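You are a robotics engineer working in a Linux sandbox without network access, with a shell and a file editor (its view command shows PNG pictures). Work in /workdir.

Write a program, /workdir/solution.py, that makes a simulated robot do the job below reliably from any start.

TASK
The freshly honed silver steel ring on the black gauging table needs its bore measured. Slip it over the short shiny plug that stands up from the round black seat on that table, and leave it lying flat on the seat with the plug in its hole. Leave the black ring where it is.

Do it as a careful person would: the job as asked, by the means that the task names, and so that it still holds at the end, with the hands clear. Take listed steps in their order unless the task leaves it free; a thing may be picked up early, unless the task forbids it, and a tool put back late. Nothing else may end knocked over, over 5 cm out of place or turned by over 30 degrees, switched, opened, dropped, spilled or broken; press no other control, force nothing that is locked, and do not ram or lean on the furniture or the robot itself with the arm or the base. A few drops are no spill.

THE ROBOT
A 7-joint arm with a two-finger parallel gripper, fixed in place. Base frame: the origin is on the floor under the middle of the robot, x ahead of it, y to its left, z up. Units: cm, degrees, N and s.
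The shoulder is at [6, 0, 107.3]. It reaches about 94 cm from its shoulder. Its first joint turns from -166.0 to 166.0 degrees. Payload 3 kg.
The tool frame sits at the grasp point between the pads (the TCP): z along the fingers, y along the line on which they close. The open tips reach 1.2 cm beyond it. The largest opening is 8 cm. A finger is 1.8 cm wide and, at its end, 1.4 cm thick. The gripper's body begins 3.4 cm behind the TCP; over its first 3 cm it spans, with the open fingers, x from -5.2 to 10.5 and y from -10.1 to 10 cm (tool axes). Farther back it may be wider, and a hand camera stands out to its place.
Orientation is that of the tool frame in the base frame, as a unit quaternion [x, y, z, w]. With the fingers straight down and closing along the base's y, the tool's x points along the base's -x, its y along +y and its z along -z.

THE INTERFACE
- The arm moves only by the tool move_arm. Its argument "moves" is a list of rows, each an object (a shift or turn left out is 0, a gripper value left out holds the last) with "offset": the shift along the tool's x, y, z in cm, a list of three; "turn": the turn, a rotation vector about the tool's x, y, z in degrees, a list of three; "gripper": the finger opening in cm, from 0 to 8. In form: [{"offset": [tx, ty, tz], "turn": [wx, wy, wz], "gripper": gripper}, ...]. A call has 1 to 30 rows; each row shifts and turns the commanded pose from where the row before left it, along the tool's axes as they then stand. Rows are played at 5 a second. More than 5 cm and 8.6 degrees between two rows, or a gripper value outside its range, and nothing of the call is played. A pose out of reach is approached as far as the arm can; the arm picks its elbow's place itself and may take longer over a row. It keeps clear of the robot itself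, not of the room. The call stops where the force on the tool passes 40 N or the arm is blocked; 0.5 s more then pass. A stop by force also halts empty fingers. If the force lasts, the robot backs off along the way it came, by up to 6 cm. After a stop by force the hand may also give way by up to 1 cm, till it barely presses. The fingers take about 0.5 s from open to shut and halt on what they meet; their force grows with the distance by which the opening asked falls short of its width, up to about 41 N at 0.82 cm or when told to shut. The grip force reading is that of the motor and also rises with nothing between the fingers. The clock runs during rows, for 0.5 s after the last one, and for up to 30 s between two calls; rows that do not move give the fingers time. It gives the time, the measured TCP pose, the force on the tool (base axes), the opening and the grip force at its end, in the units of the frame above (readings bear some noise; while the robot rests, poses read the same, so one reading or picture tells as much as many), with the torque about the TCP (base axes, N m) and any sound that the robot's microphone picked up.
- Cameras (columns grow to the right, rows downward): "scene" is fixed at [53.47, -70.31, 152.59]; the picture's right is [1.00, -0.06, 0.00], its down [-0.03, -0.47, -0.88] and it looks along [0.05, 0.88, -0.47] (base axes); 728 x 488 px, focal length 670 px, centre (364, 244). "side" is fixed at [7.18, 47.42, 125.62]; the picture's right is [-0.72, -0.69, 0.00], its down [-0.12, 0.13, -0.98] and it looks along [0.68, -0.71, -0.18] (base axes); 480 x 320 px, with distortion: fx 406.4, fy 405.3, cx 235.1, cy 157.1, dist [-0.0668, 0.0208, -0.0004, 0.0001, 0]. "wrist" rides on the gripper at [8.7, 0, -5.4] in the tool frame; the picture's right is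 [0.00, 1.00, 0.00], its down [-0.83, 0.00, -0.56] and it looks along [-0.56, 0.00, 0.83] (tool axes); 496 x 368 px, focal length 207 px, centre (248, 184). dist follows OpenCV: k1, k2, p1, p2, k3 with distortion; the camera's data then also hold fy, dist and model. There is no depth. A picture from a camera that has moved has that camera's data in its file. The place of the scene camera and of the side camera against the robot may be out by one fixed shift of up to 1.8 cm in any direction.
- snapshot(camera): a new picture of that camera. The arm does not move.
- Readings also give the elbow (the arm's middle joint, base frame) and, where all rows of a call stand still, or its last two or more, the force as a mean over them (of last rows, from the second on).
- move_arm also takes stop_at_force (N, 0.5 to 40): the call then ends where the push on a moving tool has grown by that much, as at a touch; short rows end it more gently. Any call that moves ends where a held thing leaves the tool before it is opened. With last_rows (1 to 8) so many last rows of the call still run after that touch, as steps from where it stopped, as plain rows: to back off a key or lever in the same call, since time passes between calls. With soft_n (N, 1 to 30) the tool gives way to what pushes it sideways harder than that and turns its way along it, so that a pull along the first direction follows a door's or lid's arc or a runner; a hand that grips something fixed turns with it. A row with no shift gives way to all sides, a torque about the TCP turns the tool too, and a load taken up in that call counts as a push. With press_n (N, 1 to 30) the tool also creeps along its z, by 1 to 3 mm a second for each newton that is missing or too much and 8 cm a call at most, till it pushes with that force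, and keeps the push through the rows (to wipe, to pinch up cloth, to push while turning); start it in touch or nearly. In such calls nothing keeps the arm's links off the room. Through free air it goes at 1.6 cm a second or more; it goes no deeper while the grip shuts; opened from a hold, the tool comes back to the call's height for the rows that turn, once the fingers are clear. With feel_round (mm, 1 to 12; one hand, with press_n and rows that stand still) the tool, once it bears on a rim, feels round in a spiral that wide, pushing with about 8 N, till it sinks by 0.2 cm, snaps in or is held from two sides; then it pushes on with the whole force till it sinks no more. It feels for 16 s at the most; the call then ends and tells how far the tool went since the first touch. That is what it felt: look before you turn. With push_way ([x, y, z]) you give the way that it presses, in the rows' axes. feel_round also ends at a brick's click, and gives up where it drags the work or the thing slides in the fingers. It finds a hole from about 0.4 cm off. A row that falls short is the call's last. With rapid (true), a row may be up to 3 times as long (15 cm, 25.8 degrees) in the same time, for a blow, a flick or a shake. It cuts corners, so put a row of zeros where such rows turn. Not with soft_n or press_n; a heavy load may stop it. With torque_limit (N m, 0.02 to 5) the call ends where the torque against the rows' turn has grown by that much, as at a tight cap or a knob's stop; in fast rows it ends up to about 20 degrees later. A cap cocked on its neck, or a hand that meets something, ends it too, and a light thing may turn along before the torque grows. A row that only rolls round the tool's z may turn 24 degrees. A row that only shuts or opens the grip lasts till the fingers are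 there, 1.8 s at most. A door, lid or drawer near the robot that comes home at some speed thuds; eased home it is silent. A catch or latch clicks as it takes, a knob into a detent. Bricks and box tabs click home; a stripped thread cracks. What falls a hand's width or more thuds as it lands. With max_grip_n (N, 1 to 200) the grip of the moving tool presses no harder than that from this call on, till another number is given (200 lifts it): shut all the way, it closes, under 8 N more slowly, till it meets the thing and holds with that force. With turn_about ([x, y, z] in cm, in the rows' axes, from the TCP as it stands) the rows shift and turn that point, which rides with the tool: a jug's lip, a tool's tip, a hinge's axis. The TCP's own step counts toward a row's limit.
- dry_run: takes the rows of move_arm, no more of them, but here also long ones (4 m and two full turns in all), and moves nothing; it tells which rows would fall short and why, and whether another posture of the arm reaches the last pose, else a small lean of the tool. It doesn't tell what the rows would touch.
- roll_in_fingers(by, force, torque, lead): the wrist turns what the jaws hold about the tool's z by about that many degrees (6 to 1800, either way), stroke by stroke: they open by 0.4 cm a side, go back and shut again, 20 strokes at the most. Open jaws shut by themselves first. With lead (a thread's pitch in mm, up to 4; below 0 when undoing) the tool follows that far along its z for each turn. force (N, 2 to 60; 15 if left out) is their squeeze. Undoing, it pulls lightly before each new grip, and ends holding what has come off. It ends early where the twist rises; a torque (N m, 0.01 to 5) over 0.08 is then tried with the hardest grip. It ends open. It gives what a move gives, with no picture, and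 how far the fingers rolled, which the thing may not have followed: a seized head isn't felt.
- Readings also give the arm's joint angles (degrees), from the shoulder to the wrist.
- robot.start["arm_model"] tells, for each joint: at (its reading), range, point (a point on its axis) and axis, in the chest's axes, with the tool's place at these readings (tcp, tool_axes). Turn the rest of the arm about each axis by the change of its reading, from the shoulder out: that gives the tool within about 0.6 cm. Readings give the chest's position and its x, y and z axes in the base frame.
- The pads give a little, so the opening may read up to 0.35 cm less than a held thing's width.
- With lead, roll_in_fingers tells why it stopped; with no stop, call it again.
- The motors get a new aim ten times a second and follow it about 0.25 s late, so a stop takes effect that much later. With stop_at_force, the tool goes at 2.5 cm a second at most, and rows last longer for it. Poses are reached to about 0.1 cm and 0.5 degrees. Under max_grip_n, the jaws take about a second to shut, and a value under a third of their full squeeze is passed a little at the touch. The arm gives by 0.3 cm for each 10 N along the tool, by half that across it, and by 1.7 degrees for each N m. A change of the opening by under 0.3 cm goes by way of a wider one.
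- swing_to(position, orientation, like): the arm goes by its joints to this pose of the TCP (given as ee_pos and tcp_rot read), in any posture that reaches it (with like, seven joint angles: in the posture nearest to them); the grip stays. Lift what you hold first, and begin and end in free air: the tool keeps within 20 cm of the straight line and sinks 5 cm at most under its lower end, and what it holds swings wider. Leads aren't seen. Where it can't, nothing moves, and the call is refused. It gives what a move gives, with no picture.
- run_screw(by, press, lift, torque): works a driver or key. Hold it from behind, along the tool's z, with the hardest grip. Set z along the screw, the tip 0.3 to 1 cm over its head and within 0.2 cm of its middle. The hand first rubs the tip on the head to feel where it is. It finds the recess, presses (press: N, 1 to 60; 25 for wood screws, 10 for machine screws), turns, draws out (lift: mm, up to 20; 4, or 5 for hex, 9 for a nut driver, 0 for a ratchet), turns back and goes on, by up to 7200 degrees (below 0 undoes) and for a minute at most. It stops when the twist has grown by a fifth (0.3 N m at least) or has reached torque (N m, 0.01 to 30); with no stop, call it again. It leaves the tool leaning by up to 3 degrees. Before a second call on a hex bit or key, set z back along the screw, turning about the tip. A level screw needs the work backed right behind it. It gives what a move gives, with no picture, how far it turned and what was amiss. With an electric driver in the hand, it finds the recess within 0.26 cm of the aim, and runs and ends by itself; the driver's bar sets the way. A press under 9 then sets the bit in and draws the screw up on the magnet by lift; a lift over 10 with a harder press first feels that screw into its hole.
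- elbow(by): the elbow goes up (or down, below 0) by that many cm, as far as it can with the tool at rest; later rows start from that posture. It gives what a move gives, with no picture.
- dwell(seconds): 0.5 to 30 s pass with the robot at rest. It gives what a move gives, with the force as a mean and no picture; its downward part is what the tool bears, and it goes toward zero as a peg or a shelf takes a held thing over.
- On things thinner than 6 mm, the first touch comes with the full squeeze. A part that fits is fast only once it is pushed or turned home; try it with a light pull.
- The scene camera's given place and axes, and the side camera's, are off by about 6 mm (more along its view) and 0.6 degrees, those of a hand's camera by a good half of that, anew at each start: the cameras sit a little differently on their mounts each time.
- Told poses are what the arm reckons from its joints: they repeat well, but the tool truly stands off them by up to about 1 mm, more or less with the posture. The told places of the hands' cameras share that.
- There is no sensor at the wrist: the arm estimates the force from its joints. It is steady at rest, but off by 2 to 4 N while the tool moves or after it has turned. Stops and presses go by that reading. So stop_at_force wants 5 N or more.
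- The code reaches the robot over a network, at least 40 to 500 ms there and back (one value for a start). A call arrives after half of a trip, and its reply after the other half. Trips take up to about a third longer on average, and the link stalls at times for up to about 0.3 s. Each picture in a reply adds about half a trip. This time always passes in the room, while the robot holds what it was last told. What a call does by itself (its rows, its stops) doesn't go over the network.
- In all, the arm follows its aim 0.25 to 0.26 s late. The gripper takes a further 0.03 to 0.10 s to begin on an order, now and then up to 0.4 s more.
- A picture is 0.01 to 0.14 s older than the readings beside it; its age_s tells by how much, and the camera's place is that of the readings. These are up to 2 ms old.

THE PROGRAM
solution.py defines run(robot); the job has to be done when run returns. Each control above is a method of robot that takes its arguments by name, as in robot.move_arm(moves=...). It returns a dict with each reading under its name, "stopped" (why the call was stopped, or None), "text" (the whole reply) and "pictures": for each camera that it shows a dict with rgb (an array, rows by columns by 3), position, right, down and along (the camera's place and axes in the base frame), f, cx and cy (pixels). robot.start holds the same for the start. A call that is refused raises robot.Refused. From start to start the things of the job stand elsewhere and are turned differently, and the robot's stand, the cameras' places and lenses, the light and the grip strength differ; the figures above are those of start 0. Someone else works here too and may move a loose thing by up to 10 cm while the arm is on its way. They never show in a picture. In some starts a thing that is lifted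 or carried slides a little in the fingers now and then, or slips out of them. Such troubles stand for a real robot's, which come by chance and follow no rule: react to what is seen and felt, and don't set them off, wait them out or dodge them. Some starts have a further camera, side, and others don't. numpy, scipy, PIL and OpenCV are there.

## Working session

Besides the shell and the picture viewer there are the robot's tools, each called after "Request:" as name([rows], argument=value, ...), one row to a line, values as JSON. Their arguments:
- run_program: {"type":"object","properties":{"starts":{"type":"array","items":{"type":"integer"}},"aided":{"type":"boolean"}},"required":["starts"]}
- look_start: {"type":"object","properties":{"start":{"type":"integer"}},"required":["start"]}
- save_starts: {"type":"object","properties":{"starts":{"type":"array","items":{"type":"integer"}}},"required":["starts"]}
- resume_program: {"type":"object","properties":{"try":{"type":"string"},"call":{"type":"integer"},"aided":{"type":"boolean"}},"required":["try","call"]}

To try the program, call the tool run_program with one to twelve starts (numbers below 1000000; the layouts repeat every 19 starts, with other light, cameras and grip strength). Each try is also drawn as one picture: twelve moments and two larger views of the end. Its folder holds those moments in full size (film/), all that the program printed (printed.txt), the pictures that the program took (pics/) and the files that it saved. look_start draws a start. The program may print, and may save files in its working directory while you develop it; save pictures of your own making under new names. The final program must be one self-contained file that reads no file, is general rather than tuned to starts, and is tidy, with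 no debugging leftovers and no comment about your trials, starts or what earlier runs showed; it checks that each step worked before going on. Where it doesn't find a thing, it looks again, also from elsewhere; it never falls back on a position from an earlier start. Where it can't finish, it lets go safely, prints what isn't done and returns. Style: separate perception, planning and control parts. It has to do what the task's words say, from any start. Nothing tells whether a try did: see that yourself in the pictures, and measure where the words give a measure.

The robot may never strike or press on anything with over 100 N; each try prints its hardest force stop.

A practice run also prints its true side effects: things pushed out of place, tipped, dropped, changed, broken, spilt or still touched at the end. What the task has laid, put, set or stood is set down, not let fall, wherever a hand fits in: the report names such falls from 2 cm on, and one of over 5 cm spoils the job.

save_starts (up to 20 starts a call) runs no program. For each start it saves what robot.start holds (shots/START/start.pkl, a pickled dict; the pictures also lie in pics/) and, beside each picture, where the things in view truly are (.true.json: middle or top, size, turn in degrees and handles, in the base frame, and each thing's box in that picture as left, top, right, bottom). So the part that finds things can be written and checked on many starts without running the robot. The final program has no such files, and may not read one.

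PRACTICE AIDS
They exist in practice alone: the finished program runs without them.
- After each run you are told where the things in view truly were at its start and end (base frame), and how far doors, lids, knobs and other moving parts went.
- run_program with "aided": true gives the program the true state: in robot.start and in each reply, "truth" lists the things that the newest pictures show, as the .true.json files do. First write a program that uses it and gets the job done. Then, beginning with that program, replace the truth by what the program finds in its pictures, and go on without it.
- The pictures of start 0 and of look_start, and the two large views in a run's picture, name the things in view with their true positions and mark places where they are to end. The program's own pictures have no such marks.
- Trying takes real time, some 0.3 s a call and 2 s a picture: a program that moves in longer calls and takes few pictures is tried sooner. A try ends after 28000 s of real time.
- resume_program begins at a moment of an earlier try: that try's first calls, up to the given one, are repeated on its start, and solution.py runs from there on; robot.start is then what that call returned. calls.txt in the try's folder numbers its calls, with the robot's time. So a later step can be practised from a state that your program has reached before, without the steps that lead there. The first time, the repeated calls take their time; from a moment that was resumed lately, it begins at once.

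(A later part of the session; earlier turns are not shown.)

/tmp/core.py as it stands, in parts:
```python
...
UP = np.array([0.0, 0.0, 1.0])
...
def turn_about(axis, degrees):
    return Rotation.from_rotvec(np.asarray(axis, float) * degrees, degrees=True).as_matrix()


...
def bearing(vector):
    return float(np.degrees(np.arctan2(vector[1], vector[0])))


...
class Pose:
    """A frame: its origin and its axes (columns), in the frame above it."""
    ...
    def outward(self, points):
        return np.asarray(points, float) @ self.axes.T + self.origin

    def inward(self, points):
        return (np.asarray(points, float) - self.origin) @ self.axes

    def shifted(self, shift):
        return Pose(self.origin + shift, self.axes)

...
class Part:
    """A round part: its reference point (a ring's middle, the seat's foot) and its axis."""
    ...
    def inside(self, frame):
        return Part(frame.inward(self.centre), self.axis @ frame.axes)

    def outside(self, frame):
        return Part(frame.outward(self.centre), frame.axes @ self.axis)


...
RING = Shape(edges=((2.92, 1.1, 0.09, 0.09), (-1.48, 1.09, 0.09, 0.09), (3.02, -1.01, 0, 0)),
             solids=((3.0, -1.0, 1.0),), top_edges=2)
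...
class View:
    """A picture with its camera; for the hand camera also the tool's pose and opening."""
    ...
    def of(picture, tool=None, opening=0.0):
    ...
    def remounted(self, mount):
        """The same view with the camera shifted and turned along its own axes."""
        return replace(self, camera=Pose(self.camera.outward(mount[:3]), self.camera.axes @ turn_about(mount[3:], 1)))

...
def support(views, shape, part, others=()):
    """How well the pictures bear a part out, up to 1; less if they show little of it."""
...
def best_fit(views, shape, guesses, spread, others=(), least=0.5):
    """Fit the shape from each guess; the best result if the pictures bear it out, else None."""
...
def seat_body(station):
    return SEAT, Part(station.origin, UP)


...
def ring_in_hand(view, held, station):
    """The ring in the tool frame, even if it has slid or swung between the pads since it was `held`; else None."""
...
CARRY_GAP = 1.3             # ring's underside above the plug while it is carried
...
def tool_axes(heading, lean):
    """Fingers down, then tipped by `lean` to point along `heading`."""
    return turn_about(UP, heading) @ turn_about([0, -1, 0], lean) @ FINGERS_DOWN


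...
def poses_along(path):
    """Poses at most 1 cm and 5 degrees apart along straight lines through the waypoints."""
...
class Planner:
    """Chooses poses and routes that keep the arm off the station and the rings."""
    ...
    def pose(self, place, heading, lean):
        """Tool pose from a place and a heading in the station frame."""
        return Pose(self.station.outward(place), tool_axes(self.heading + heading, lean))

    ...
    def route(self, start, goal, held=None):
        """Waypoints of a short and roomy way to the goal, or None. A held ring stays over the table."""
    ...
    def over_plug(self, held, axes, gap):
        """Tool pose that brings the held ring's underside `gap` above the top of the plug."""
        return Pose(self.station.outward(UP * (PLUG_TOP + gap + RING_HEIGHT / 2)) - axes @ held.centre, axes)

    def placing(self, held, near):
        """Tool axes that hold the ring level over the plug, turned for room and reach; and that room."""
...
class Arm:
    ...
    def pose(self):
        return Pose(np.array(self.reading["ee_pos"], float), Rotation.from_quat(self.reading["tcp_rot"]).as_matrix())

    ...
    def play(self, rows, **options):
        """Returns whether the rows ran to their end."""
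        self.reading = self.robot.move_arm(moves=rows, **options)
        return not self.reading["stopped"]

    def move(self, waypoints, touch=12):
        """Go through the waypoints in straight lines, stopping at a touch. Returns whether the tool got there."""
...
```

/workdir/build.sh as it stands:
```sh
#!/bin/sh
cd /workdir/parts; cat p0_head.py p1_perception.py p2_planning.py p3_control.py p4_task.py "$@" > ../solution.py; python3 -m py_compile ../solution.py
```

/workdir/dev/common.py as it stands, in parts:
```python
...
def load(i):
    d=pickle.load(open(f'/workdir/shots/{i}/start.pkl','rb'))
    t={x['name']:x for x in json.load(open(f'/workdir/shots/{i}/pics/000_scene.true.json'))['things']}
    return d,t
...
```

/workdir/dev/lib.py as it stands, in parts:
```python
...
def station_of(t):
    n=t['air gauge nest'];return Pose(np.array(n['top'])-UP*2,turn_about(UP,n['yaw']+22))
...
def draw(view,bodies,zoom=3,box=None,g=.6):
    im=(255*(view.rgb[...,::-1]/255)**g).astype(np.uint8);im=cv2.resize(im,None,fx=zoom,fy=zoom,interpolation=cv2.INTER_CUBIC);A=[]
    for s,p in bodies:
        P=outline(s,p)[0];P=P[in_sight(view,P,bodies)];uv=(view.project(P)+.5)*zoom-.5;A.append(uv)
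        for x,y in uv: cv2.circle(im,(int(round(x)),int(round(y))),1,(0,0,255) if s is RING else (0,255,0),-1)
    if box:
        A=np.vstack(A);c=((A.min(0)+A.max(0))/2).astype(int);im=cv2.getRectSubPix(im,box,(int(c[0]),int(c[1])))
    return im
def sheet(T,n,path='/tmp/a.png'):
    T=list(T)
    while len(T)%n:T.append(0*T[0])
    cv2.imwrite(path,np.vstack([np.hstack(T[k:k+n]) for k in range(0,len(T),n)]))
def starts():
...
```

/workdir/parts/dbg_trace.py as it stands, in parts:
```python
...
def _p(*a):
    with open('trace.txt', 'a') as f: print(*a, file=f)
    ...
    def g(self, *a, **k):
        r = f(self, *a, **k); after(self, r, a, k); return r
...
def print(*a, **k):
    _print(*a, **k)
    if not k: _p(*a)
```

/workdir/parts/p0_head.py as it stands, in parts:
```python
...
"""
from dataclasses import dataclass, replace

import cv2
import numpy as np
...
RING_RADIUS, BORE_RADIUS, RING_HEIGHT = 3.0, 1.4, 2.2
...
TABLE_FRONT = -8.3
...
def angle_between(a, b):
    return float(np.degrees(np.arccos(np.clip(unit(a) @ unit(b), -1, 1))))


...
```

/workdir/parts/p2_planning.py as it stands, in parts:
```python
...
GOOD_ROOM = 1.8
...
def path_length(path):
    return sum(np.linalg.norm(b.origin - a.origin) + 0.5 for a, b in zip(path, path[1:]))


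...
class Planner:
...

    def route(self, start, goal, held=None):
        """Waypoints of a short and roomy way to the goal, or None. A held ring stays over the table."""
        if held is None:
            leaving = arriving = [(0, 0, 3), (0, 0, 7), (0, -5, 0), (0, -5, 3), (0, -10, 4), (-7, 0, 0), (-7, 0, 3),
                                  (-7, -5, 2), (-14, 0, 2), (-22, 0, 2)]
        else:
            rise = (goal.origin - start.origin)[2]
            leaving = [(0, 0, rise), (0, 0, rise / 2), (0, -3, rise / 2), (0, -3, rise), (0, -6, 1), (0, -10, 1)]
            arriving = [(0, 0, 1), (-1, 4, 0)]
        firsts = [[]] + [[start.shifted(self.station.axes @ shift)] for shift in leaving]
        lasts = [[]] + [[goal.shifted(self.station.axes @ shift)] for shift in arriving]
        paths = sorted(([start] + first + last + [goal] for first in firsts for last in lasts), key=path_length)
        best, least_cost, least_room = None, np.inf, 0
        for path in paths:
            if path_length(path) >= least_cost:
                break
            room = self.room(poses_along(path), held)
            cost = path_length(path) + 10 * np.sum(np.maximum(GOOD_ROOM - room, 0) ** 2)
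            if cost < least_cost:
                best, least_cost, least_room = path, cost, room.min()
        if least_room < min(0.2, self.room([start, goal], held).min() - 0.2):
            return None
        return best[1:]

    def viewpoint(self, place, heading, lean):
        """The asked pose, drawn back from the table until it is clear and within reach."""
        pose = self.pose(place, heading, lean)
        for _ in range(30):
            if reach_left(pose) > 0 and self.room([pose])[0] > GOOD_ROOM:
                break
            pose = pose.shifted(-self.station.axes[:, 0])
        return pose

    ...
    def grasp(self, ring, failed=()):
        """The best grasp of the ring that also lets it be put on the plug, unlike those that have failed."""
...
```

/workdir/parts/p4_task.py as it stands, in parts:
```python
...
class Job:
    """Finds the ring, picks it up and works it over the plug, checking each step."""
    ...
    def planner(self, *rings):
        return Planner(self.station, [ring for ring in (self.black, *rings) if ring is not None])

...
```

View /workdir/runs/010_start57/film.png

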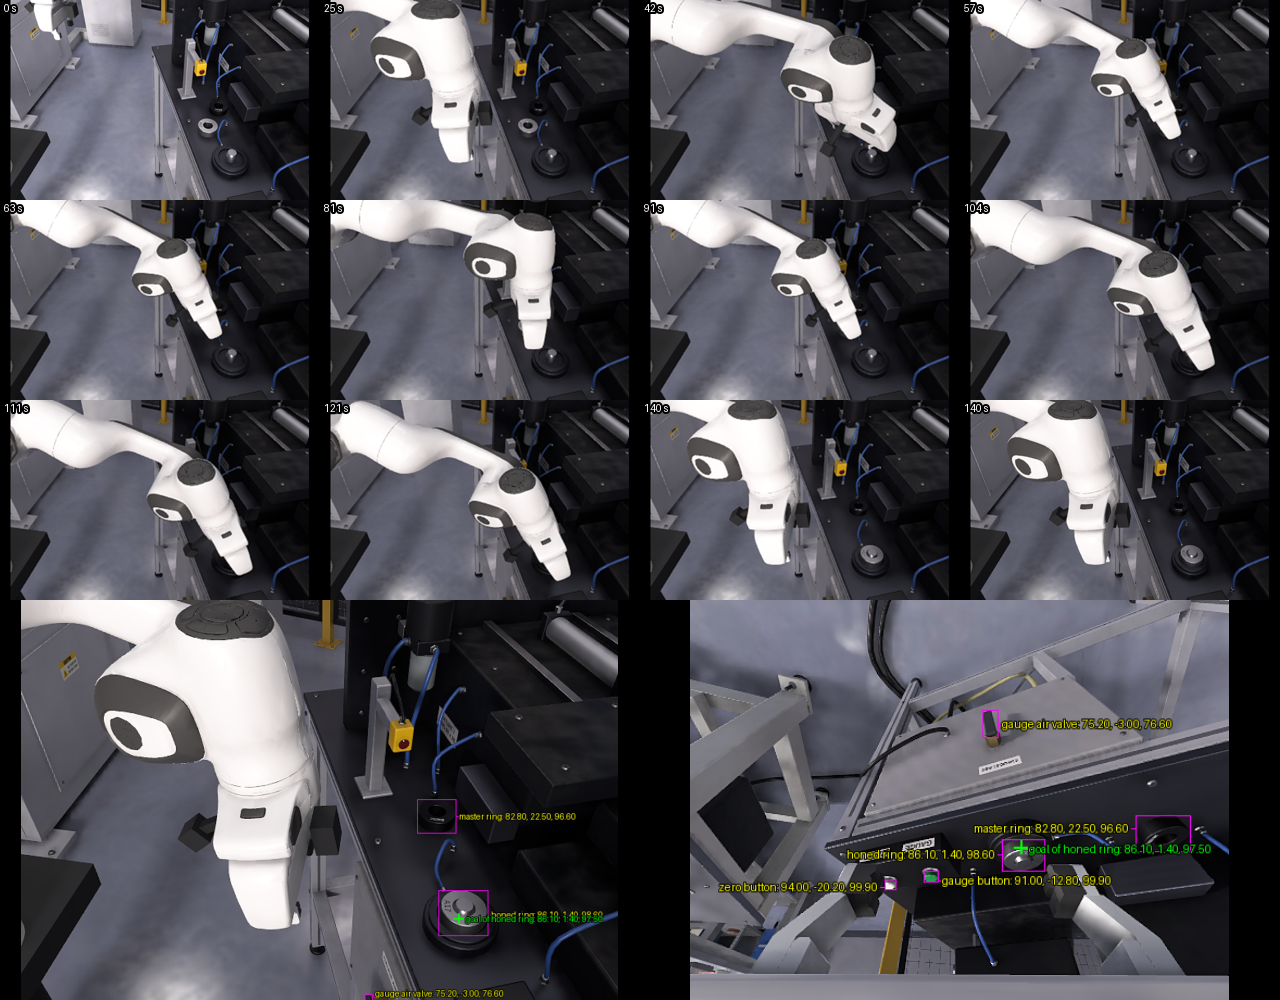

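```bash
cd /workdir; ls runs/010_start74/pics runs/010_start58/pics | grep png | tr '\n' ' '; cat > dev/t_r57.py <<'E'
from lib import *
st=Pose(np.array([86,1.33,95.59]),turn_about(UP,22));P=Planner(st,[Part(st.outward([4.81,20.79,1.1]),UP)])
ring=Part(st.outward([-1.7,12.96,3.2]),UP);axes=tool_axes(22,25);held=Part(np.array([.41,0,1.21]),UP@axes)
start=Pose(ring.centre-axes@held.centre,axes)
ax,room=P.placing(held,axes);goal=P.over_plug(held,ax,CARRY_GAP);print(room,bearing(-ax[:,0])-22,P.room([start,goal],held))
rise=(goal.origin-start.origin)[2]
for sh in [(0, 0, rise), (0, 0, rise / 2), (0, -3, rise / 2), (0, -3, rise), (0, -6, 1), (0, -10, 1),(-2,-2,1),(-2,-3,rise),(-2,0,0)]:
    path=[start,start.shifted(st.axes@sh),goal];ps=poses_along(path);print(sh,P.room(ps,held).round(1))
print(P.route(start,goal,held))
E
cd dev; python3 t_r57.py
```

```text
000_scene.png 000_side.png 000_wrist.png 003_wrist.png 006_wrist.png 008_wrist.png 011_wrist.png 013_wrist.png 016_wrist.png 019_wrist.png 022_wrist.png 025_wrist.png 027_wrist.png 029_wrist.png 032_wrist.png 034_wrist.png 036_wrist.png 039_wrist.png 042_wrist.png 047_wrist.png 000_scene.png 000_side.png 000_wrist.png 003_wrist.png 006_wrist.png 008_wrist.png 011_wrist.png 013_wrist.png 016_wrist.png 019_wrist.png 022_wrist.png 025_wrist.png 027_wrist.png 029_wrist.png 032_wrist.png 034_wrist.png 036_wrist.png 039_wrist.png 042_wrist.png 047_wrist.png 2.679198758057963 0.0 [0.37 3.73]
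(0, 0, np.float64(3.8999999999999915)) [ 0.4  0.3 -0.  -1.  -2.  -2.  -1.9 -1.4 -0.6  0.3  1.2  2.1  3.   2.8  2.6  2.6  2.6  2.8  3.7]
(0, 0, np.float64(1.9499999999999957)) [ 0.4  0.3 -0.  -0.2 -0.3 -0.2  0.2  0.9  1.6  2.4  2.7  1.5  1.5  1.8  2.   2.5  3.7]
(0, -3, np.float64(1.9499999999999957)) [0.4 0.4 0.3 0.3 0.3 0.6 1.2 1.9 2.6 2.4 1.1 1.2 1.5 1.9 2.4 3.7]
(0, -3, np.float64(3.8999999999999915)) [ 0.4  0.3  0.3 -0.4 -1.  -1.2 -0.4  0.5  1.4  2.2  3.1  2.7  2.6  2.6  2.6  2.8  3.7]
(0, -6, 1) [ 0.4 -0.1  0.   0.4  0.6  1.   0.8  1.   1.3  0.8  0.2 -0.3  0.4  1.1  2.1  3.7]
(0, -10, 1) [ 0.4 -0.2 -0.1  0.2  0.7  1.2  0.1  0.3  0.3 -0.5 -0.4 -1.9 -2.  -0.9  0.3  2.   3.7]
(-2, -2, 1) [0.4 1.1 1.5 1.5 1.3 1.4 1.7 2.2 2.8 2.6 1.1 0.7 1.1 1.6 2.3 3.7]
(-2, -3, np.float64(3.8999999999999915)) [ 0.4  0.7  0.7  0.2 -0.2 -0.4 -0.2  0.2  0.8  1.5  2.3  3.1  2.9  2.6  2.6  2.6  2.7  3.7]
(-2, 0, 0) [0.4 1.5 2.3 2.  1.7 1.5 1.4 1.6 2.  2.5 2.4 1.9 0.4 0.5 1.  1.6 2.3 3.7]
None
```

```bash
cd /workdir; cat >> dev/lib.py <<'E'
import re
def run_views(run):
    l=open(run+'/trace.txt').readline();n=[float(x) for x in re.findall(r'-?\d+\.\d*',l)]
    mount=np.array(n[1:7]);st=Pose(np.array(n[7:10]),turn_about(UP,n[10]))
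    j0=json.load(open(run+'/pics/000_wrist.json'));V={}
    C=np.column_stack([[0,1,0],[-.83,0,-.56],[-.56,0,.83]]);C=Rotation.from_matrix(C).as_matrix()
    for f in sorted(glob.glob(run+'/pics/*_wrist.png'))[1:]:
        j=json.load(open(f[:-4]+'.json'));j['rgb']=cv2.imread(f)[...,::-1];v=View.of(j)
        ax=v.camera.axes@C.T;tool=Pose(v.camera.origin-ax@[8.7,0,-5.4],ax)
        V[f.split('/')[-1][:3]]=View.of(j,tool,5.98).remounted(mount)
    return V,st
E
cat > dev/t_jump.py <<'E'
from lib import *
T=[]
for run,h0,ks in (('/workdir/runs/010_start74',[.25,-.18,1.25],('034','036','039','042')),('/workdir/runs/010_start58',[.19,-.15,1.09],('034','036','039','042'))):
    V,st=run_views(run)
    for k in ks:
        v=V[k];held=Part(np.array(h0),UP@v.tool.axes);r0=held.outside(v.tool)
        h=ring_in_hand(v,held,st);r=h.outside(v.tool);r1=best_fit([v],RING,[r0],(.5,.5,.5,5,5),[seat_body(st)],least=0)
        print(k,h.centre,st.inward(r.mouth),round(support([v],RING,r,[seat_body(st)]),2),'| from prior',r1.inside(v.tool).centre,round(support([v],RING,r1,[seat_body(st)]),2),round(support([v],RING,r0,[seat_body(st)]),2))
        T.append(draw(v,[(RING,r)],3,(480,330)))
sheet(T,4)
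E
cd dev; python3 t_jump.py
```

```text
034 [ 0.26 -0.06  1.34] [ 0.01 -0.07  4.39] 0.8 | from prior [ 0.26 -0.06  1.34] 0.8 0.52
036 [ 0.26 -0.06  1.34] [-0.05 -0.    4.29] 0.8 | from prior [ 0.26 -0.06  1.34] 0.8 0.51
039 [ 0.26 -0.07  1.34] [-0.05 -0.02  3.84] 0.8 | from prior [ 0.26 -0.07  1.34] 0.8 0.54
042 [ 0.23 -0.06  1.32] [-0.03 -0.02  2.02] 0.61 | from prior [ 0.24 -0.06  1.32] 0.6 0.43
034 [ 0.42 -0.04  1.12] [ 0.03 -0.05  4.39] 0.83 | from prior [ 0.42 -0.04  1.12] 0.83 0.14
036 [ 0.44 -0.04  1.11] [ 0.02 -0.03  4.22] 0.82 | from prior [ 0.44 -0.04  1.11] 0.82 0.13
039 [ 0.43 -0.04  1.11] [-0.01 -0.02  3.85] 0.82 | from prior [ 0.43 -0.04  1.11] 0.82 0.13
042 [ 0.4  -0.05  1.1 ] [ 0.05 -0.03  1.99] 0.64 | from prior [ 0.39 -0.05  1.1 ] 0.64 0.14
```

View /tmp/a.png

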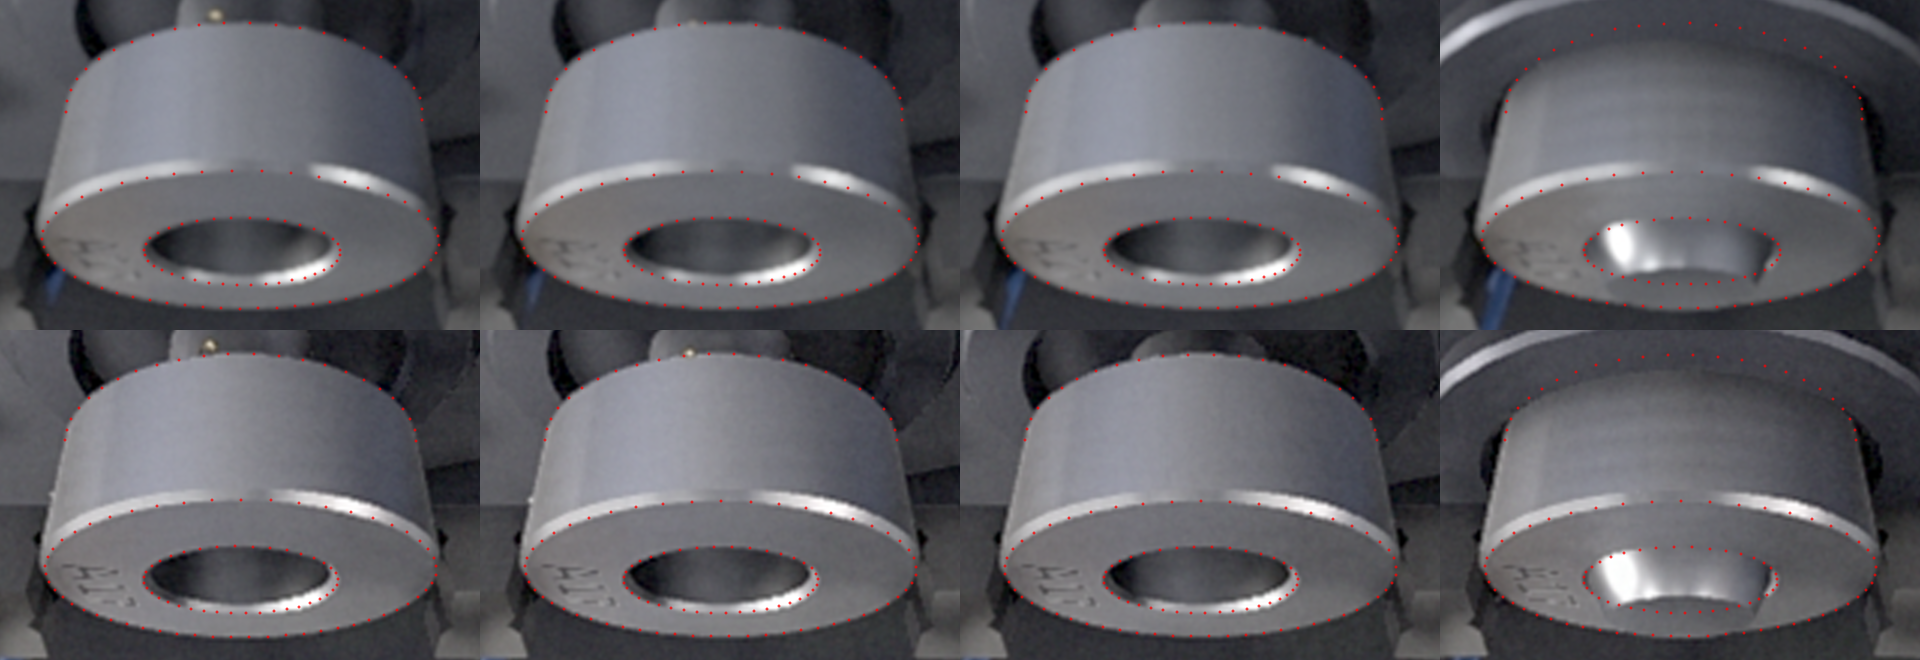

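```bash
cd /workdir; cat > solution.py <<'E'
import numpy as np
def run(robot):
    def show(t, r): print(t, {k: r.get(k) for k in ('time','ee_pos','tcp_rot','opening')}, r['pictures'].get('wrist', {}).get('position'))
    r = robot.snapshot(camera='wrist'); print(list(r)); print(r['text'][:600]); show('snap', r)
    r = robot.move_arm(moves=[{'offset': [0, 0, -2]}, {}], stop_at_force=12); show('move', r); print(list(r['pictures']))
    r = robot.snapshot(camera='wrist'); show('snap', r)
    r = robot.snapshot(camera='wrist'); show('snap', r)
    r = robot.dwell(seconds=0.5); show('dwell', r)
    r = robot.snapshot(camera='wrist'); show('snap', r)
E
```

```text
(no output)
```

Request:
run_program(starts=[1], aided=true)

```text
start 1: the program ran to its end; ended at 5 s after 6 calls; force stops 0; side effects: none; picture: runs/011_start1/film.png
truly, at the start (base frame, cm): honed ring middle [74.5, 5.7, 96.6], turned 0.0 degrees; air gauge nest top [81.1, 1.4, 97.5], turned 0.0 degrees
truly, at the end (base frame, cm): honed ring middle [74.5, 5.7, 96.6], turned 0.0 degrees; air gauge nest top [81.1, 1.4, 97.5], turned 0.0 degrees
['stopped', 'text', 'taken', 'truth', 'pictures']
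taken
snap {'time': None, 'ee_pos': None, 'tcp_rot': None, 'opening': None} [ 30.   -32.83 127.32]
move {'time': 2.1, 'ee_pos': [38.52, -32.95, 123.88], 'tcp_rot': [0.0, 1.0, 0.0, 0.0], 'opening': 8.0} None
[]
snap {'time': None, 'ee_pos': None, 'tcp_rot': None, 'opening': None} [ 29.94 -32.84 129.29]
snap {'time': None, 'ee_pos': None, 'tcp_rot': None, 'opening': None} [ 29.93 -32.84 129.29]
dwell {'time': 4.3, 'ee_pos': [38.51, -32.95, 123.87], 'tcp_rot': [0.0, 1.0, 0.0, 0.0], 'opening': 8.0} None
snap {'time': None, 'ee_pos': None, 'tcp_rot': None, 'opening': None} [ 29.93 -32.84 129.29]
```

```bash
cd /workdir; python3 - <<'E'
p='parts/p2_planning.py';s=open(p).read()
a=s.index('    def route(self');b=s.index('    def viewpoint(')
s=s[:a]+'''    def route(self, start, goal, held=None):
        """Waypoints of a short and roomy way to the goal, or None. A held ring stays over the table."""
        if held is None:
            leaving = arriving = [(0, 0, 3), (0, 0, 7), (0, -5, 0), (0, -5, 3), (0, -10, 4), (-7, 0, 0), (-7, 0, 3),
                                  (-7, -5, 2), (-14, 0, 2), (-22, 0, 2)]
        else:
            rise = (goal.origin - start.origin)[2]
            back = np.clip(self.station.inward(start.outward(held.centre))[0] - TABLE_FRONT - RING_RADIUS, 0, 2)
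            leaving = list(product({0, -back}, (0, -3, -7), (0, rise / 2, rise)))
            arriving = [(0, 0, 1), (-1, 4, 0)]
        firsts = [[]] + [[start.shifted(self.station.axes @ shift)] for shift in leaving]
        lasts = [[]] + [[goal.shifted(self.station.axes @ shift)] for shift in arriving]
        paths = sorted(([start] + first + last + [goal] for first in firsts for last in lasts), key=path_length)
        needed = min(0.2, self.room([start, goal], held).min() - 0.2)
        best, least_cost = None, np.inf
        for path in paths:
            if path_length(path) >= least_cost:
                break
            room = self.room(poses_along(path), held)
            cost = path_length(path) + 10 * np.sum(np.maximum(GOOD_ROOM - room, 0) ** 2)
            if room.min() > needed and cost < least_cost:
                best, least_cost = path[1:], cost
        return best

'''+s[b:]
open(p,'w').write(s)
p='parts/p0_head.py';s=open(p).read()
s=s.replace("from dataclasses import dataclass, replace\n","from dataclasses import dataclass, replace\nfrom itertools import product\n")
open(p,'w').write(s)
E
cat > dev/t_routes.py <<'E'
from lib import *
from multiprocessing import Pool
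NEAR=((-6, 3, 12), -15, 5)
def test(st,r,b):
    rings=[Part(st.outward(b),UP)] if b is not None else []
    P=Planner(st,rings);ring=Part(st.outward(r),UP);g=P.grasp(ring)
    if g is None: return 'nograsp'
    above=g.shifted(2.2*UP);P2=Planner(st,rings+[ring]);nv=P.viewpoint(*NEAR);t0=time.time();w=P2.route(nv,above)
    o=f'{round(bearing(-g.axes[:,0])-P.heading):4d}/{round(angle_between(g.axes[:,2],-UP)):2d} {P.room([g])[0]:4.1f} in '+('NONE' if w is None else f'{P2.room(poses_along([nv,*w])).min():4.1f}')
    for slide in (0,.7):
        held=Part(ring.centre-slide*UP,UP).inside(g);ax,_=P.placing(held,g.axes);goal=P.over_plug(held,ax,CARRY_GAP);w=P.route(above,goal,held)
        o+=' carry '+('NONE' if w is None else f'{P.room(poses_along([above,*w]),held).min():4.1f}')
    return o+f' t {time.time()-t0:.1f}'
def job(a):
    name,st,r,b=a;return f'{name} {r} '+test(st,r,b)
J=[]
for name,_,t,tool in list(starts())[:19]:
    st=station_of(t);r=st.inward(t['honed ring']['centre']);J.append((name,st,r,r+[.22,11.25,0] if name!='shot0' else np.array([5,20.7,1.1])))
st=Pose(np.array([86.1,1.4,95.5]),turn_about(UP,22))
for r in [(-6,-8),(-4,-7.5),(-6,-6),(-6,6),(-6,12),(-4,12),(-2,14),(-4,14),(-6,16),(-4,16),(-2,16),(-6,18),(-4,18),(-6,20),(-6,22),(-4,24)]: J.append(('x',st,np.array([*r,1.1]),None))
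with Pool(2) as p: print('\n'.join(p.map(job,J)))
E
cd dev; OMP_NUM_THREADS=1 python3 t_routes.py
```

```text
shot0 [-1.66 12.97  1.1 ]    0/25  0.5 in  0.7 carry  0.4 carry  0.1 t 1.8
shot1 [-4.51  6.46  1.1 ]  -30/15  2.5 in  2.1 carry -0.2 carry -0.2 t 0.6
shot2 [-4.38  6.72  1.1 ]  -30/15  2.5 in  1.8 carry  0.1 carry  0.1 t 0.6
shot3 [-4.03  7.96  1.1 ]  -40/15  1.5 in  1.1 carry  1.1 carry  1.1 t 0.7
shot4 [-4.64  6.4   1.1 ]  -25/15  1.9 in  2.0 carry -0.1 carry -0.1 t 0.6
shot5 [-3.95  7.85  1.1 ]  -30/ 5  2.0 in  1.8 carry  1.6 carry  1.1 t 0.5
shot6 [-4.28  7.02  1.1 ]  -35/15  1.8 in  1.7 carry  0.5 carry  0.5 t 0.7
shot7 [-3.58  8.69  1.1 ]  -40/10  1.8 in  1.5 carry  1.5 carry  0.6 t 0.5
shot8 [-3.72  8.41  1.1 ]  -40/10  1.7 in  1.6 carry  1.6 carry  0.7 t 0.4
shot9 [-3.35  9.33  1.1 ]  -40/ 5  1.6 in  1.8 carry  1.4 carry  0.3 t 0.5
shot10 [-4.16  7.25  1.1 ]  -35/15  1.8 in  1.5 carry  0.8 carry  0.8 t 0.6
shot11 [-3.2  9.7  1.1]  -45/10  1.9 in  1.6 carry  1.3 carry  0.3 t 0.5
shot12 [-3.35  9.33  1.1 ]  -40/ 5  1.7 in  1.9 carry  1.4 carry  0.3 t 0.5
shot13 [-3.61  8.68  1.1 ]  -35/ 5  1.9 in  1.8 carry  1.6 carry  0.6 t 0.4
shot14 [-2.82 10.63  1.1 ]  -40/ 5  1.4 in  1.5 carry  1.0 carry  0.1 t 0.7
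shot15 [-3.36  9.44  1.1 ]  -45/10  1.7 in  1.7 carry  1.4 carry  0.4 t 0.5
shot16 [-3.5   9.27  1.1 ]  -45/10  1.7 in  1.7 carry  1.5 carry  0.6 t 0.4
shot17 [-4.64  6.4   1.1 ]  -25/15  1.9 in  2.0 carry -0.1 carry -0.1 t 0.6
shot18 [-4.64  6.4   1.1 ]  -25/15  1.9 in  2.0 carry -0.1 carry -0.1 t 0.7
x [-6.  -8.   1.1]  -80/15  1.6 in  2.2 carry  0.7 carry  0.7 t 0.5
x [-4.  -7.5  1.1]  -80/10  1.2 in  1.7 carry  1.0 carry  1.0 t 0.9
x [-6.  -6.   1.1]   60/10  1.3 in  2.8 carry  1.0 carry  1.0 t 0.3
x [-6.   6.   1.1]  -20/15  3.4 in  2.6 carry  1.0 carry  1.0 t 0.3
x [-6.  12.   1.1]   -5/15  3.0 in  1.7 carry  1.8 carry  1.5 t 0.2
x [-4.  12.   1.1]   10/15  2.9 in  1.6 carry  1.7 carry  1.9 t 0.3
x [-2.  14.   1.1]    0/25  1.2 in  0.8 carry  0.8 carry  0.8 t 1.1
x [-4.  14.   1.1]   20/15  1.9 in  1.7 carry  1.6 carry  1.7 t 0.2
x [-6.  16.   1.1]   15/25  3.4 in  1.8 carry  1.8 carry  1.8 t 0.1
x [-4.  16.   1.1]   50/25  1.9 in  1.7 carry  1.7 carry  1.7 t 0.1
x [-2.  16.   1.1]   20/25  0.4 in  0.6 carry  0.6 carry  0.6 t 1.4
x [-6.  18.   1.1]   30/25  2.6 in  1.7 carry  1.7 carry  1.7 t 0.2
x [-4.  18.   1.1]   45/25  1.4 in  0.9 carry  0.9 carry  0.9 t 1.6
x [-6.  20.   1.1]    0/25  2.4 in  1.3 carry  1.3 carry  1.3 t 0.7
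x [-6.  22.   1.1]    0/25  1.9 in  1.3 carry  1.3 carry  1.2 t 0.6
x [-4.  24.   1.1]    5/25  0.4 in  0.3 carry  0.2 carry  0.2 t 2.5
```

```bash
cd /workdir; cat > parts/dbg_drop.py <<'E'

import pickle
_D = {'done': False, 'views': []}
_look0 = Job.look
def _look(self):
    r = self.robot.snapshot(camera="wrist"); pic = r["pictures"]["wrist"]
    v = View.of(pic, self.arm.pose, self.arm.opening).remounted(self.mount)
    t = [x for x in r.get('truth', []) if x['name'] == 'honed ring']
    if _D['done']:
        if t: _p('      truth', self.station.inward(t[0]['centre']), {k: t[0][k] for k in t[0] if k not in ('name', 'centre', 'box')})
        _D['views'].append((pic, self.arm.pose.origin, self.arm.pose.axes, self.arm.opening, self.mount, self.station.origin, self.station.axes, t))
        pickle.dump(_D['views'], open('views.pkl', 'wb'))
    return v
Job.look = _look
_carry0 = Job.carry
def _carry(self):
    if not _D['done']:
        rng = np.random.default_rng(int(abs(sum(self.robot.start['ee_pos'])) * 100))
        axes, _ = self.planner().placing(self.held, self.arm.pose.axes)
        goal = self.planner().over_plug(self.held, axes, CARRY_GAP)
        ps = poses_along([self.arm.pose, *self.planner().route(self.arm.pose, goal, self.held)])
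        k = int(rng.uniform(0.15, 1) * len(ps))
        self.arm.move(ps[1:k + 1:2] + [ps[k]])
        _p('DROP at', self.station.inward(self.arm.pose.outward(self.held.mouth)))
        self.arm.play([{'gripper': 6.8}, {}, {}, {}]); self.arm.play([{'gripper': 0}, {}])
        _D['done'] = True
    return _carry0(self)
Job.carry = _carry
E
./build.sh dbg_trace.py dbg_drop.py
```

```text
(no output)
```

Request:
run_program(starts=[0,1,2,3,7,9,12,14], aided=true)

```text
start 0: the program ran to its end; ended at 148 s after 34 calls; force stops 0; side effects: honed ring on the floor; honed ring was dropped, not set down; picture: runs/012_start0/film.png
truly, at the start (base frame, cm): honed ring middle [79.7, 12.8, 96.6], turned -87.0 degrees; air gauge nest top [86.1, 1.4, 97.5], turned 0.0 degrees
truly, at the end (base frame, cm): honed ring middle [93.1, 7.5, 1.1], turned -81.0 degrees; air gauge nest top [86.1, 1.4, 97.5], turned 0.0 degrees; gauge button middle [91.0, -12.8, 99.9], slid to -0.0 (shut 0.0, open 0.4); zero button middle [94.0, -20.2, 99.9], slid to -0.0 (shut 0.0, open 0.4); gauge air valve middle [75.2, -3.0, 76.6], turned to 0.0 degrees (shut 0.0, open 90.0); master ring middle [82.8, 22.5, 96.6], turned 0.0 degrees
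truly, parts that move: gauge button slides from 0 (shut) to 4 (open) mm: -0 at the start, -0 to -0 on the way, -0 at the end; zero button slides from 0 (shut) to 4 (open) mm: -0 at the start, -0 to -0 on the way, -0 at the end; gauge air valve turns from 0 (shut) to 90 (open) degrees: 0 at the start, 0 to 0 on the way, 0 at the end
Trying again: the ring is not in the fingers.
Not done: the silver ring is not on the seat, because the silver ring is nowhere to be seen.

start 1: the program ran to its end; ended at 159 s after 34 calls; force stops 0; side effects: none; picture: runs/012_start1/film.png
truly, at the start (base frame, cm): honed ring middle [74.5, 5.7, 96.6], turned 0.0 degrees; air gauge nest top [81.1, 1.4, 97.5], turned 0.0 degrees
truly, at the end (base frame, cm): honed ring middle [75.2, 9.5, 98.5], turned 89.0 degrees; air gauge nest top [81.1, 1.4, 97.5], turned 0.0 degrees; gauge button middle [86.0, -12.8, 99.9], slid to -0.0 (shut 0.0, open 0.4); master ring middle [70.5, 16.2, 96.6], turned 0.0 degrees; zero button middle [89.0, -20.2, 99.9], slid to -0.0 (shut 0.0, open 0.4); gauge air valve middle [70.2, -3.0, 76.6], turned to 0.0 degrees (shut 0.0, open 90.0)
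truly, parts that move: gauge button slides from 0 (shut) to 4 (open) mm: -0 at the start, -0 to -0 on the way, -0 at the end; zero button slides from 0 (shut) to 4 (open) mm: -0 at the start, -0 to -0 on the way, -0 at the end; gauge air valve turns from 0 (shut) to 90 (open) degrees: 0 at the start, 0 to 0 on the way, 0 at the end
Trying again: the ring is not in the fingers.
Not done: the silver ring is not on the seat, because the silver ring is nowhere to be seen.

start 2: the program ran to its end; ended at 153 s after 34 calls; force stops 0; side effects: honed ring on the floor; honed ring was dropped, not set down; picture: runs/012_start2/film.png
truly, at the start (base frame, cm): honed ring middle [53.4, -52.0, 96.6], turned -45.0 degrees; air gauge nest top [54.8, -59.9, 97.5], turned -45.0 degrees
truly, at the end (base frame, cm): honed ring middle [-48.8, -17.3, 1.1], turned 81.0 degrees; air gauge nest top [54.8, -59.9, 97.5], turned -45.0 degrees; gauge button middle [48.2, -73.4, 99.9], slid to -0.0 (shut 0.0, open 0.4); master ring middle [58.0, -41.7, 96.6], turned -45.0 degrees; zero button middle [45.1, -80.8, 99.9], slid to -0.0 (shut 0.0, open 0.4); gauge air valve middle [44.0, -55.3, 76.6], turned to 0.0 degrees (shut 0.0, open 90.0)
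truly, parts that move: gauge button slides from 0 (shut) to 4 (open) mm: -0 at the start, -0 to -0 on the way, -0 at the end; zero button slides from 0 (shut) to 4 (open) mm: -0 at the start, -0 to -0 on the way, -0 at the end; gauge air valve turns from 0 (shut) to 90 (open) degrees: 0 at the start, 0 to 0 on the way, 0 at the end
Trying again: the ring is not in the fingers.
Not done: the silver ring is not on the seat, because the silver ring is nowhere to be seen.

start 3: the program ran to its end; ended at 144 s after 34 calls; force stops 0; side effects: honed ring on the floor; honed ring was dropped, not set down; picture: runs/012_start3/film.png
truly, at the start (base frame, cm): honed ring middle [57.8, -54.6, 96.6], turned -45.0 degrees; air gauge nest top [58.4, -63.5, 97.5], turned -45.0 degrees; master ring middle [62.4, -44.3, 96.6], turned -45.0 degrees
truly, at the end (base frame, cm): honed ring middle [76.4, -54.9, 1.1], turned -21.0 degrees; air gauge nest top [58.4, -63.5, 97.5], turned -45.0 degrees; gauge button middle [51.8, -77.0, 99.9], slid to -0.0 (shut 0.0, open 0.4); zero button middle [48.6, -84.3, 99.9], slid to -0.0 (shut 0.0, open 0.4); master ring middle [62.4, -44.3, 96.6], turned -45.0 degrees; gauge air valve middle [47.5, -58.8, 76.6], turned to 0.0 degrees (shut 0.0, open 90.0)
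truly, parts that move: gauge button slides from 0 (shut) to 4 (open) mm: -0 at the start, -0 to -0 on the way, -0 at the end; zero button slides from 0 (shut) to 4 (open) mm: -0 at the start, -0 to -0 on the way, -0 at the end; gauge air valve turns from 0 (shut) to 90 (open) degrees: 0 at the start, 0 to 0 on the way, 0 at the end
Trying again: the ring is not in the fingers.
Not done: the silver ring is not on the seat, because the silver ring is nowhere to be seen.

start 7: the program ran to its end; ended at 146 s after 57 calls; force stops 0; side effects: none; picture: runs/012_start7/film.png
truly, at the start (base frame, cm): honed ring middle [50.5, 54.9, 96.6], turned 45.0 degrees; air gauge nest top [59.9, 54.8, 97.5], turned 45.0 degrees
truly, at the end (base frame, cm): honed ring middle [59.9, 54.8, 98.6], turned 20.0 degrees; air gauge nest top [59.9, 54.8, 97.5], turned 45.0 degrees; gauge button middle [73.4, 48.2, 99.9], slid to -0.0 (shut 0.0, open 0.4); zero button middle [80.8, 45.1, 99.9], slid to -0.0 (shut 0.0, open 0.4); master ring middle [40.2, 59.5, 96.6], turned 45.0 degrees; gauge air valve middle [55.3, 44.0, 76.6], turned to 0.0 degrees (shut 0.0, open 90.0)
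truly, parts that move: gauge button slides from 0 (shut) to 4 (open) mm: -0 at the start, -0 to -0 on the way, -0 at the end; zero button slides from 0 (shut) to 4 (open) mm: -0 at the start, -0 to -0 on the way, -0 at the end; gauge air valve turns from 0 (shut) to 90 (open) degrees: 0 at the start, 0 to 0 on the way, 0 at the end
Trying again: the ring is not in the fingers.
Done: the silver ring lies flat on the seat with the plug in its bore.

start 9: the program ran to its end; ended at 166 s after 39 calls; force stops 0; side effects: honed ring on the floor; honed ring was dropped, not set down; picture: runs/012_start9/film.png
truly, at the start (base frame, cm): honed ring middle [74.5, 8.8, 96.6], turned 0.0 degrees; air gauge nest top [81.1, 1.4, 97.5], turned 0.0 degrees; master ring middle [70.5, 19.3, 96.6], turned 0.0 degrees; gauge button middle [86.0, -12.8, 99.9], slid to -0.0 (shut 0.0, open 0.4)
truly, at the end (base frame, cm): honed ring middle [36.4, 5.2, 1.1], turned 132.0 degrees; air gauge nest top [81.1, 1.4, 97.5], turned 0.0 degrees; gauge button middle [86.0, -12.8, 99.9], slid to -0.0 (shut 0.0, open 0.4); zero button middle [89.0, -20.2, 99.9], slid to -0.0 (shut 0.0, open 0.4); master ring middle [70.5, 19.3, 96.6], turned 0.0 degrees; gauge air valve middle [70.2, -3.0, 76.6], turned to 0.0 degrees (shut 0.0, open 90.0)
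truly, parts that move: gauge button slides from 0 (shut) to 4 (open) mm: -0 at the start, -0 to -0 on the way, -0 at the end; zero button slides from 0 (shut) to 4 (open) mm: -0 at the start, -0 to -0 on the way, -0 at the end; gauge air valve turns from 0 (shut) to 90 (open) degrees: 0 at the start, 0 to 0 on the way, 0 at the end
Trying again: the ring is not in the fingers.
Trying again: there is no room for the fingers round the ring.
Not done: the silver ring is not on the seat, because the silver ring is nowhere to be seen.

start 12: the program ran to its end; ended at 133 s after 53 calls; force stops 0; side effects: none; picture: runs/012_start12/film.png
truly, at the start (base frame, cm): honed ring middle [69.5, 8.8, 96.6], turned 0.0 degrees; air gauge nest top [76.1, 1.4, 97.5], turned 0.0 degrees; master ring middle [65.5, 19.3, 96.6], turned 0.0 degrees
truly, at the end (base frame, cm): honed ring middle [76.1, 1.4, 98.6], turned 2.0 degrees; air gauge nest top [76.1, 1.4, 97.5], turned 0.0 degrees; gauge button middle [81.0, -12.8, 99.9], slid to -0.0 (shut 0.0, open 0.4); zero button middle [84.0, -20.2, 99.9], slid to -0.0 (shut 0.0, open 0.4); master ring middle [65.5, 19.3, 96.6], turned 0.0 degrees; gauge air valve middle [65.2, -3.0, 76.6], turned to 0.0 degrees (shut 0.0, open 90.0)
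truly, parts that move: gauge button slides from 0 (shut) to 4 (open) mm: -0 at the start, -0 to -0 on the way, -0 at the end; zero button slides from 0 (shut) to 4 (open) mm: -0 at the start, -0 to -0 on the way, -0 at the end; gauge air valve turns from 0 (shut) to 90 (open) degrees: 0 at the start, 0 to 0 on the way, 0 at the end
Trying again: the ring is not in the fingers.
Done: the silver ring lies flat on the seat with the plug in its bore.

start 14: the program ran to its end; ended at 153 s after 62 calls; force stops 0; side effects: none; picture: runs/012_start14/film.png
truly, at the start (base frame, cm): honed ring middle [69.5, 10.2, 96.6], turned 0.0 degrees; air gauge nest top [76.1, 1.4, 97.5], turned 0.0 degrees
truly, at the end (base frame, cm): honed ring middle [76.1, 1.4, 98.6], turned -1.0 degrees; air gauge nest top [76.1, 1.4, 97.5], turned 0.0 degrees; gauge button middle [81.0, -12.8, 99.9], slid to -0.0 (shut 0.0, open 0.4); zero button middle [84.0, -20.2, 99.9], slid to -0.0 (shut 0.0, open 0.4); master ring middle [65.5, 20.7, 96.6], turned 0.0 degrees; gauge air valve middle [65.2, -3.0, 76.6], turned to 0.0 degrees (shut 0.0, open 90.0)
truly, parts that move: gauge button slides from 0 (shut) to 4 (open) mm: -0 at the start, -0 to -0 on the way, -0 at the end; gauge air valve turns from 0 (shut) to 90 (open) degrees: 0 at the start, 0 to 0 on the way, 0 at the end; zero button slides from 0 (shut) to 4 (open) mm: -0 at the start, -0 to -0 on the way, -0 at the end
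Trying again: the fingers met something beside the ring.
Trying again: the ring is not in the fingers.
Done: the silver ring lies flat on the seat with the plug in its bore.
```

```bash
cd /workdir; for s in 0 1 2 3 7 9 12 14; do echo == $s; sed -n '/DROP/,$p' runs/012_start$s/trace.txt | cut -c1-170 | grep -v '  held' | awk '!/truth/ || n++<3' | head -14; grep -B9 DROP runs/012_start$s/trace.txt | grep -E 'play|Trying|grasp' | cut -c1-200; done
```

```text
== 0
DROP at [-2.47  6.93  4.05]
Trying again: the ring is not in the fingers.
      truth [  8.9    3.1  -94.39] {'size': [6.0, 6.0, 2.2], 'yaw': -81.0, 'tilt': 180, 'foot_top_z': [0.0, 2.2]}
      truth [  8.9    3.1  -94.39] {'size': [6.0, 6.0, 2.2], 'yaw': -81.0, 'tilt': 180, 'foot_top_z': [0.0, 2.2]}
      truth [  8.9    3.1  -94.39] {'size': [6.0, 6.0, 2.2], 'yaw': -81.0, 'tilt': 180, 'foot_top_z': [0.0, 2.2]}
Not done: the silver ring is not on the seat, because the silver ring is nowhere to be seen.
grasp [-1.81 12.97  1.15] tilt 0.0 heading 0 lean 25 room [0.83]
== 1
DROP at [-2.45  5.    5.18]
Trying again: the ring is not in the fingers.
      truth [-2.63  9.68  2.99] {'size': [6.0, 6.0, 2.2], 'yaw': 89.0, 'tilt': 90, 'foot_top_z': [95.1, 101.9]}
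      truth [-2.63  9.68  2.99] {'size': [6.0, 6.0, 2.2], 'yaw': 89.0, 'tilt': 90, 'foot_top_z': [95.1, 101.9]}
      truth [-2.63  9.68  2.99] {'size': [6.0, 6.0, 2.2], 'yaw': 89.0, 'tilt': 90, 'foot_top_z': [95.1, 101.9]}
Not done: the silver ring is not on the seat, because the silver ring is nowhere to be seen.
grasp [-4.55  6.45  1.1 ] tilt 0.0 heading -25 lean 15 room [1.8]
== 2
DROP at [-3.58  4.58  5.93]
Trying again: the ring is not in the fingers.
      truth [-112.13   -1.93  -94.44] {'size': [6.0, 6.0, 2.2], 'yaw': 81.0, 'tilt': 180, 'foot_top_z': [0.0, 2.2]}
      truth [-112.13   -1.93  -94.44] {'size': [6.0, 6.0, 2.2], 'yaw': 81.0, 'tilt': 180, 'foot_top_z': [0.0, 2.2]}
      truth [-112.13   -1.93  -94.44] {'size': [6.0, 6.0, 2.2], 'yaw': 81.0, 'tilt': 180, 'foot_top_z': [0.0, 2.2]}
Not done: the silver ring is not on the seat, because the silver ring is nowhere to be seen.
grasp [-4.46  6.71  1.1 ] tilt 0.0 heading -30 lean 15 room [2.61]
== 3
DROP at [-4.63  4.21  5.97]
Trying again: the ring is not in the fingers.
      truth [ 13.38  15.06 -94.4 ] {'size': [6.0, 6.0, 2.2], 'yaw': -21.0, 'tilt': 180, 'foot_top_z': [0.0, 2.2]}
      truth [ 13.38  15.06 -94.4 ] {'size': [6.0, 6.0, 2.2], 'yaw': -21.0, 'tilt': 180, 'foot_top_z': [0.0, 2.2]}
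      truth [ 13.38  15.06 -94.4 ] {'size': [6.0, 6.0, 2.2], 'yaw': -21.0, 'tilt': 180, 'foot_top_z': [0.0, 2.2]}
Not done: the silver ring is not on the seat, because the silver ring is nowhere to be seen.
grasp [-3.98  7.93  1.13] tilt 0.0 heading -40 lean 15 room [1.37]
== 7
DROP at [-3.6   6.33  5.24]
Trying again: the ring is not in the fingers.
      truth [-5.23  5.32  2.14] {'size': [6.0, 6.0, 2.2], 'yaw': 20.0, 'tilt': 27, 'foot_top_z': [95.4, 100.2]}
      truth [-5.23  5.32  2.14] {'size': [6.0, 6.0, 2.2], 'yaw': 20.0, 'tilt': 27, 'foot_top_z': [95.4, 100.2]}
find 69.9 silver [-5.07  5.39  2.34] tilt 26.0 black [-3.45 20.01  1.1 ] tilt 0.0
      truth [-5.23  5.32  2.14] {'size': [6.0, 6.0, 2.2], 'yaw': 20.0, 'tilt': 27, 'foot_top_z': [95.4, 100.2]}
grasp [-5.13  5.41  2.34] tilt 26.4 heading -12 lean 40 room [1.94]
   play 118.2 ['turn_about', 'press_n', 'push_way']  F [3.2, 1.1, -0.3] open 5.98
   play 124.3 ['turn_about', 'press_n', 'push_way']  F [1.3, 0.4, 2.9] open 5.96
find 133.6 silver [0.   0.01 3.11] tilt 0.2 black [-3.46 19.97  1.1 ] tilt 0.0
Done: the silver ring lies flat on the seat with the plug in its bore.
grasp [-3.68  8.65  1.1 ] tilt 0.0 heading -35 lean 5 room [1.72]
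== 9
DROP at [-1.83  6.06  4.62]
Trying again: the ring is not in the fingers.
      truth [-40.1   20.53 -94.32] {'size': [6.0, 6.0, 2.2], 'yaw': 132.0, 'tilt': 180, 'foot_top_z': [0.0, 2.2]}
      truth [-40.1   20.53 -94.32] {'size': [6.0, 6.0, 2.2], 'yaw': 132.0, 'tilt': 180, 'foot_top_z': [0.0, 2.2]}
find 69.3 silver [-3.02 20.74  1.15] tilt 1.0 black [-2.95 20.86  1.1 ] tilt 0.0
Trying again: there is no room for the fingers round the ring.
      truth [-40.1   20.53 -94.32] {'size': [6.0, 6.0, 2.2], 'yaw': 132.0, 'tilt': 180, 'foot_top_z': [0.0, 2.2]}
Not done: the silver ring is not on the seat, because the silver ring is nowhere to be seen.
grasp [-3.36  9.36  1.1 ] tilt 0.0 heading -45 lean 10 room [1.62]
== 12
DROP at [-1.78  3.06  5.98]
Trying again: the ring is not in the fingers.
      truth [-6.09  9.77  0.9 ] {'size': [6.0, 6.0, 2.2], 'yaw': 2.0, 'tilt': 0, 'foot_top_z': [95.5, 97.7]}
find 72.2 silver [-6.13  9.61  1.1 ] tilt 0.0 black [-3.19 20.63  1.1 ] tilt 0.0
      truth [-6.09  9.77  0.9 ] {'size': [6.0, 6.0, 2.2], 'yaw': 2.0, 'tilt': 0, 'foot_top_z': [95.5, 97.7]}
grasp [-6.1   9.61  1.09] tilt 0.0 heading -5 lean 15 room [3.1]
      truth [-6.13  9.68  0.9 ] {'size': [6.0, 6.0, 2.2], 'yaw': 2.0, 'tilt': 0, 'foot_top_z': [95.5, 97.7]}
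   play 110.8 ['turn_about', 'press_n', 'push_way']  F [-2.3, 1.1, 1.6] open 5.96
find 120.3 silver [0.   0.   3.09] tilt 0.7 black [-3.22 20.62  1.1 ] tilt 0.0
Done: the silver ring lies flat on the seat with the plug in its bore.
grasp [-3.4   9.3   1.09] tilt 0.0 heading -40 lean 5 room [1.72]
== 14
DROP at [-1.16  1.45  5.98]
Trying again: the ring is not in the fingers.
      truth [-4.41  7.42  1.09] {'size': [6.0, 6.0, 2.2], 'yaw': -11.0, 'tilt': 0, 'foot_top_z': [95.5, 97.7]}
find 95.5 silver [-4.27  7.54  1.1 ] tilt 0.0 black [-2.72 21.95  1.1 ] tilt 0.0
      truth [-4.41  7.42  1.09] {'size': [6.0, 6.0, 2.2], 'yaw': -11.0, 'tilt': 0, 'foot_top_z': [95.5, 97.7]}
grasp [-4.22  7.48  1.08] tilt 0.0 heading -35 lean 10 room [2.21]
      truth [-4.38  7.52  1.09] {'size': [6.0, 6.0, 2.2], 'yaw': -11.0, 'tilt': 0, 'foot_top_z': [95.5, 97.7]}
   play 133.2 ['turn_about', 'press_n', 'push_way']  F [-0.5, -0.4, 1.4] open 5.99
find 141.9 silver [0.   0.   3.06] tilt 0.3 black [-2.72 21.91  1.1 ] tilt 0.0
Done: the silver ring lies flat on the seat with the plug in its bore.
grasp [-2.92 10.61  1.1 ] tilt 0.0 heading -40 lean 5 room [1.55]
   play 55.8 ['stop_at_force'] stopped in row 1: the arm was blocked (forearm on something outside); the commanded pose i F [-1.4, 1.4, 1.0] open 7.99
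Trying again: the fingers met something beside the ring.
grasp [-2.86 10.65  1.07] tilt 0.0 heading 10 lean 15 room [1.02]
```

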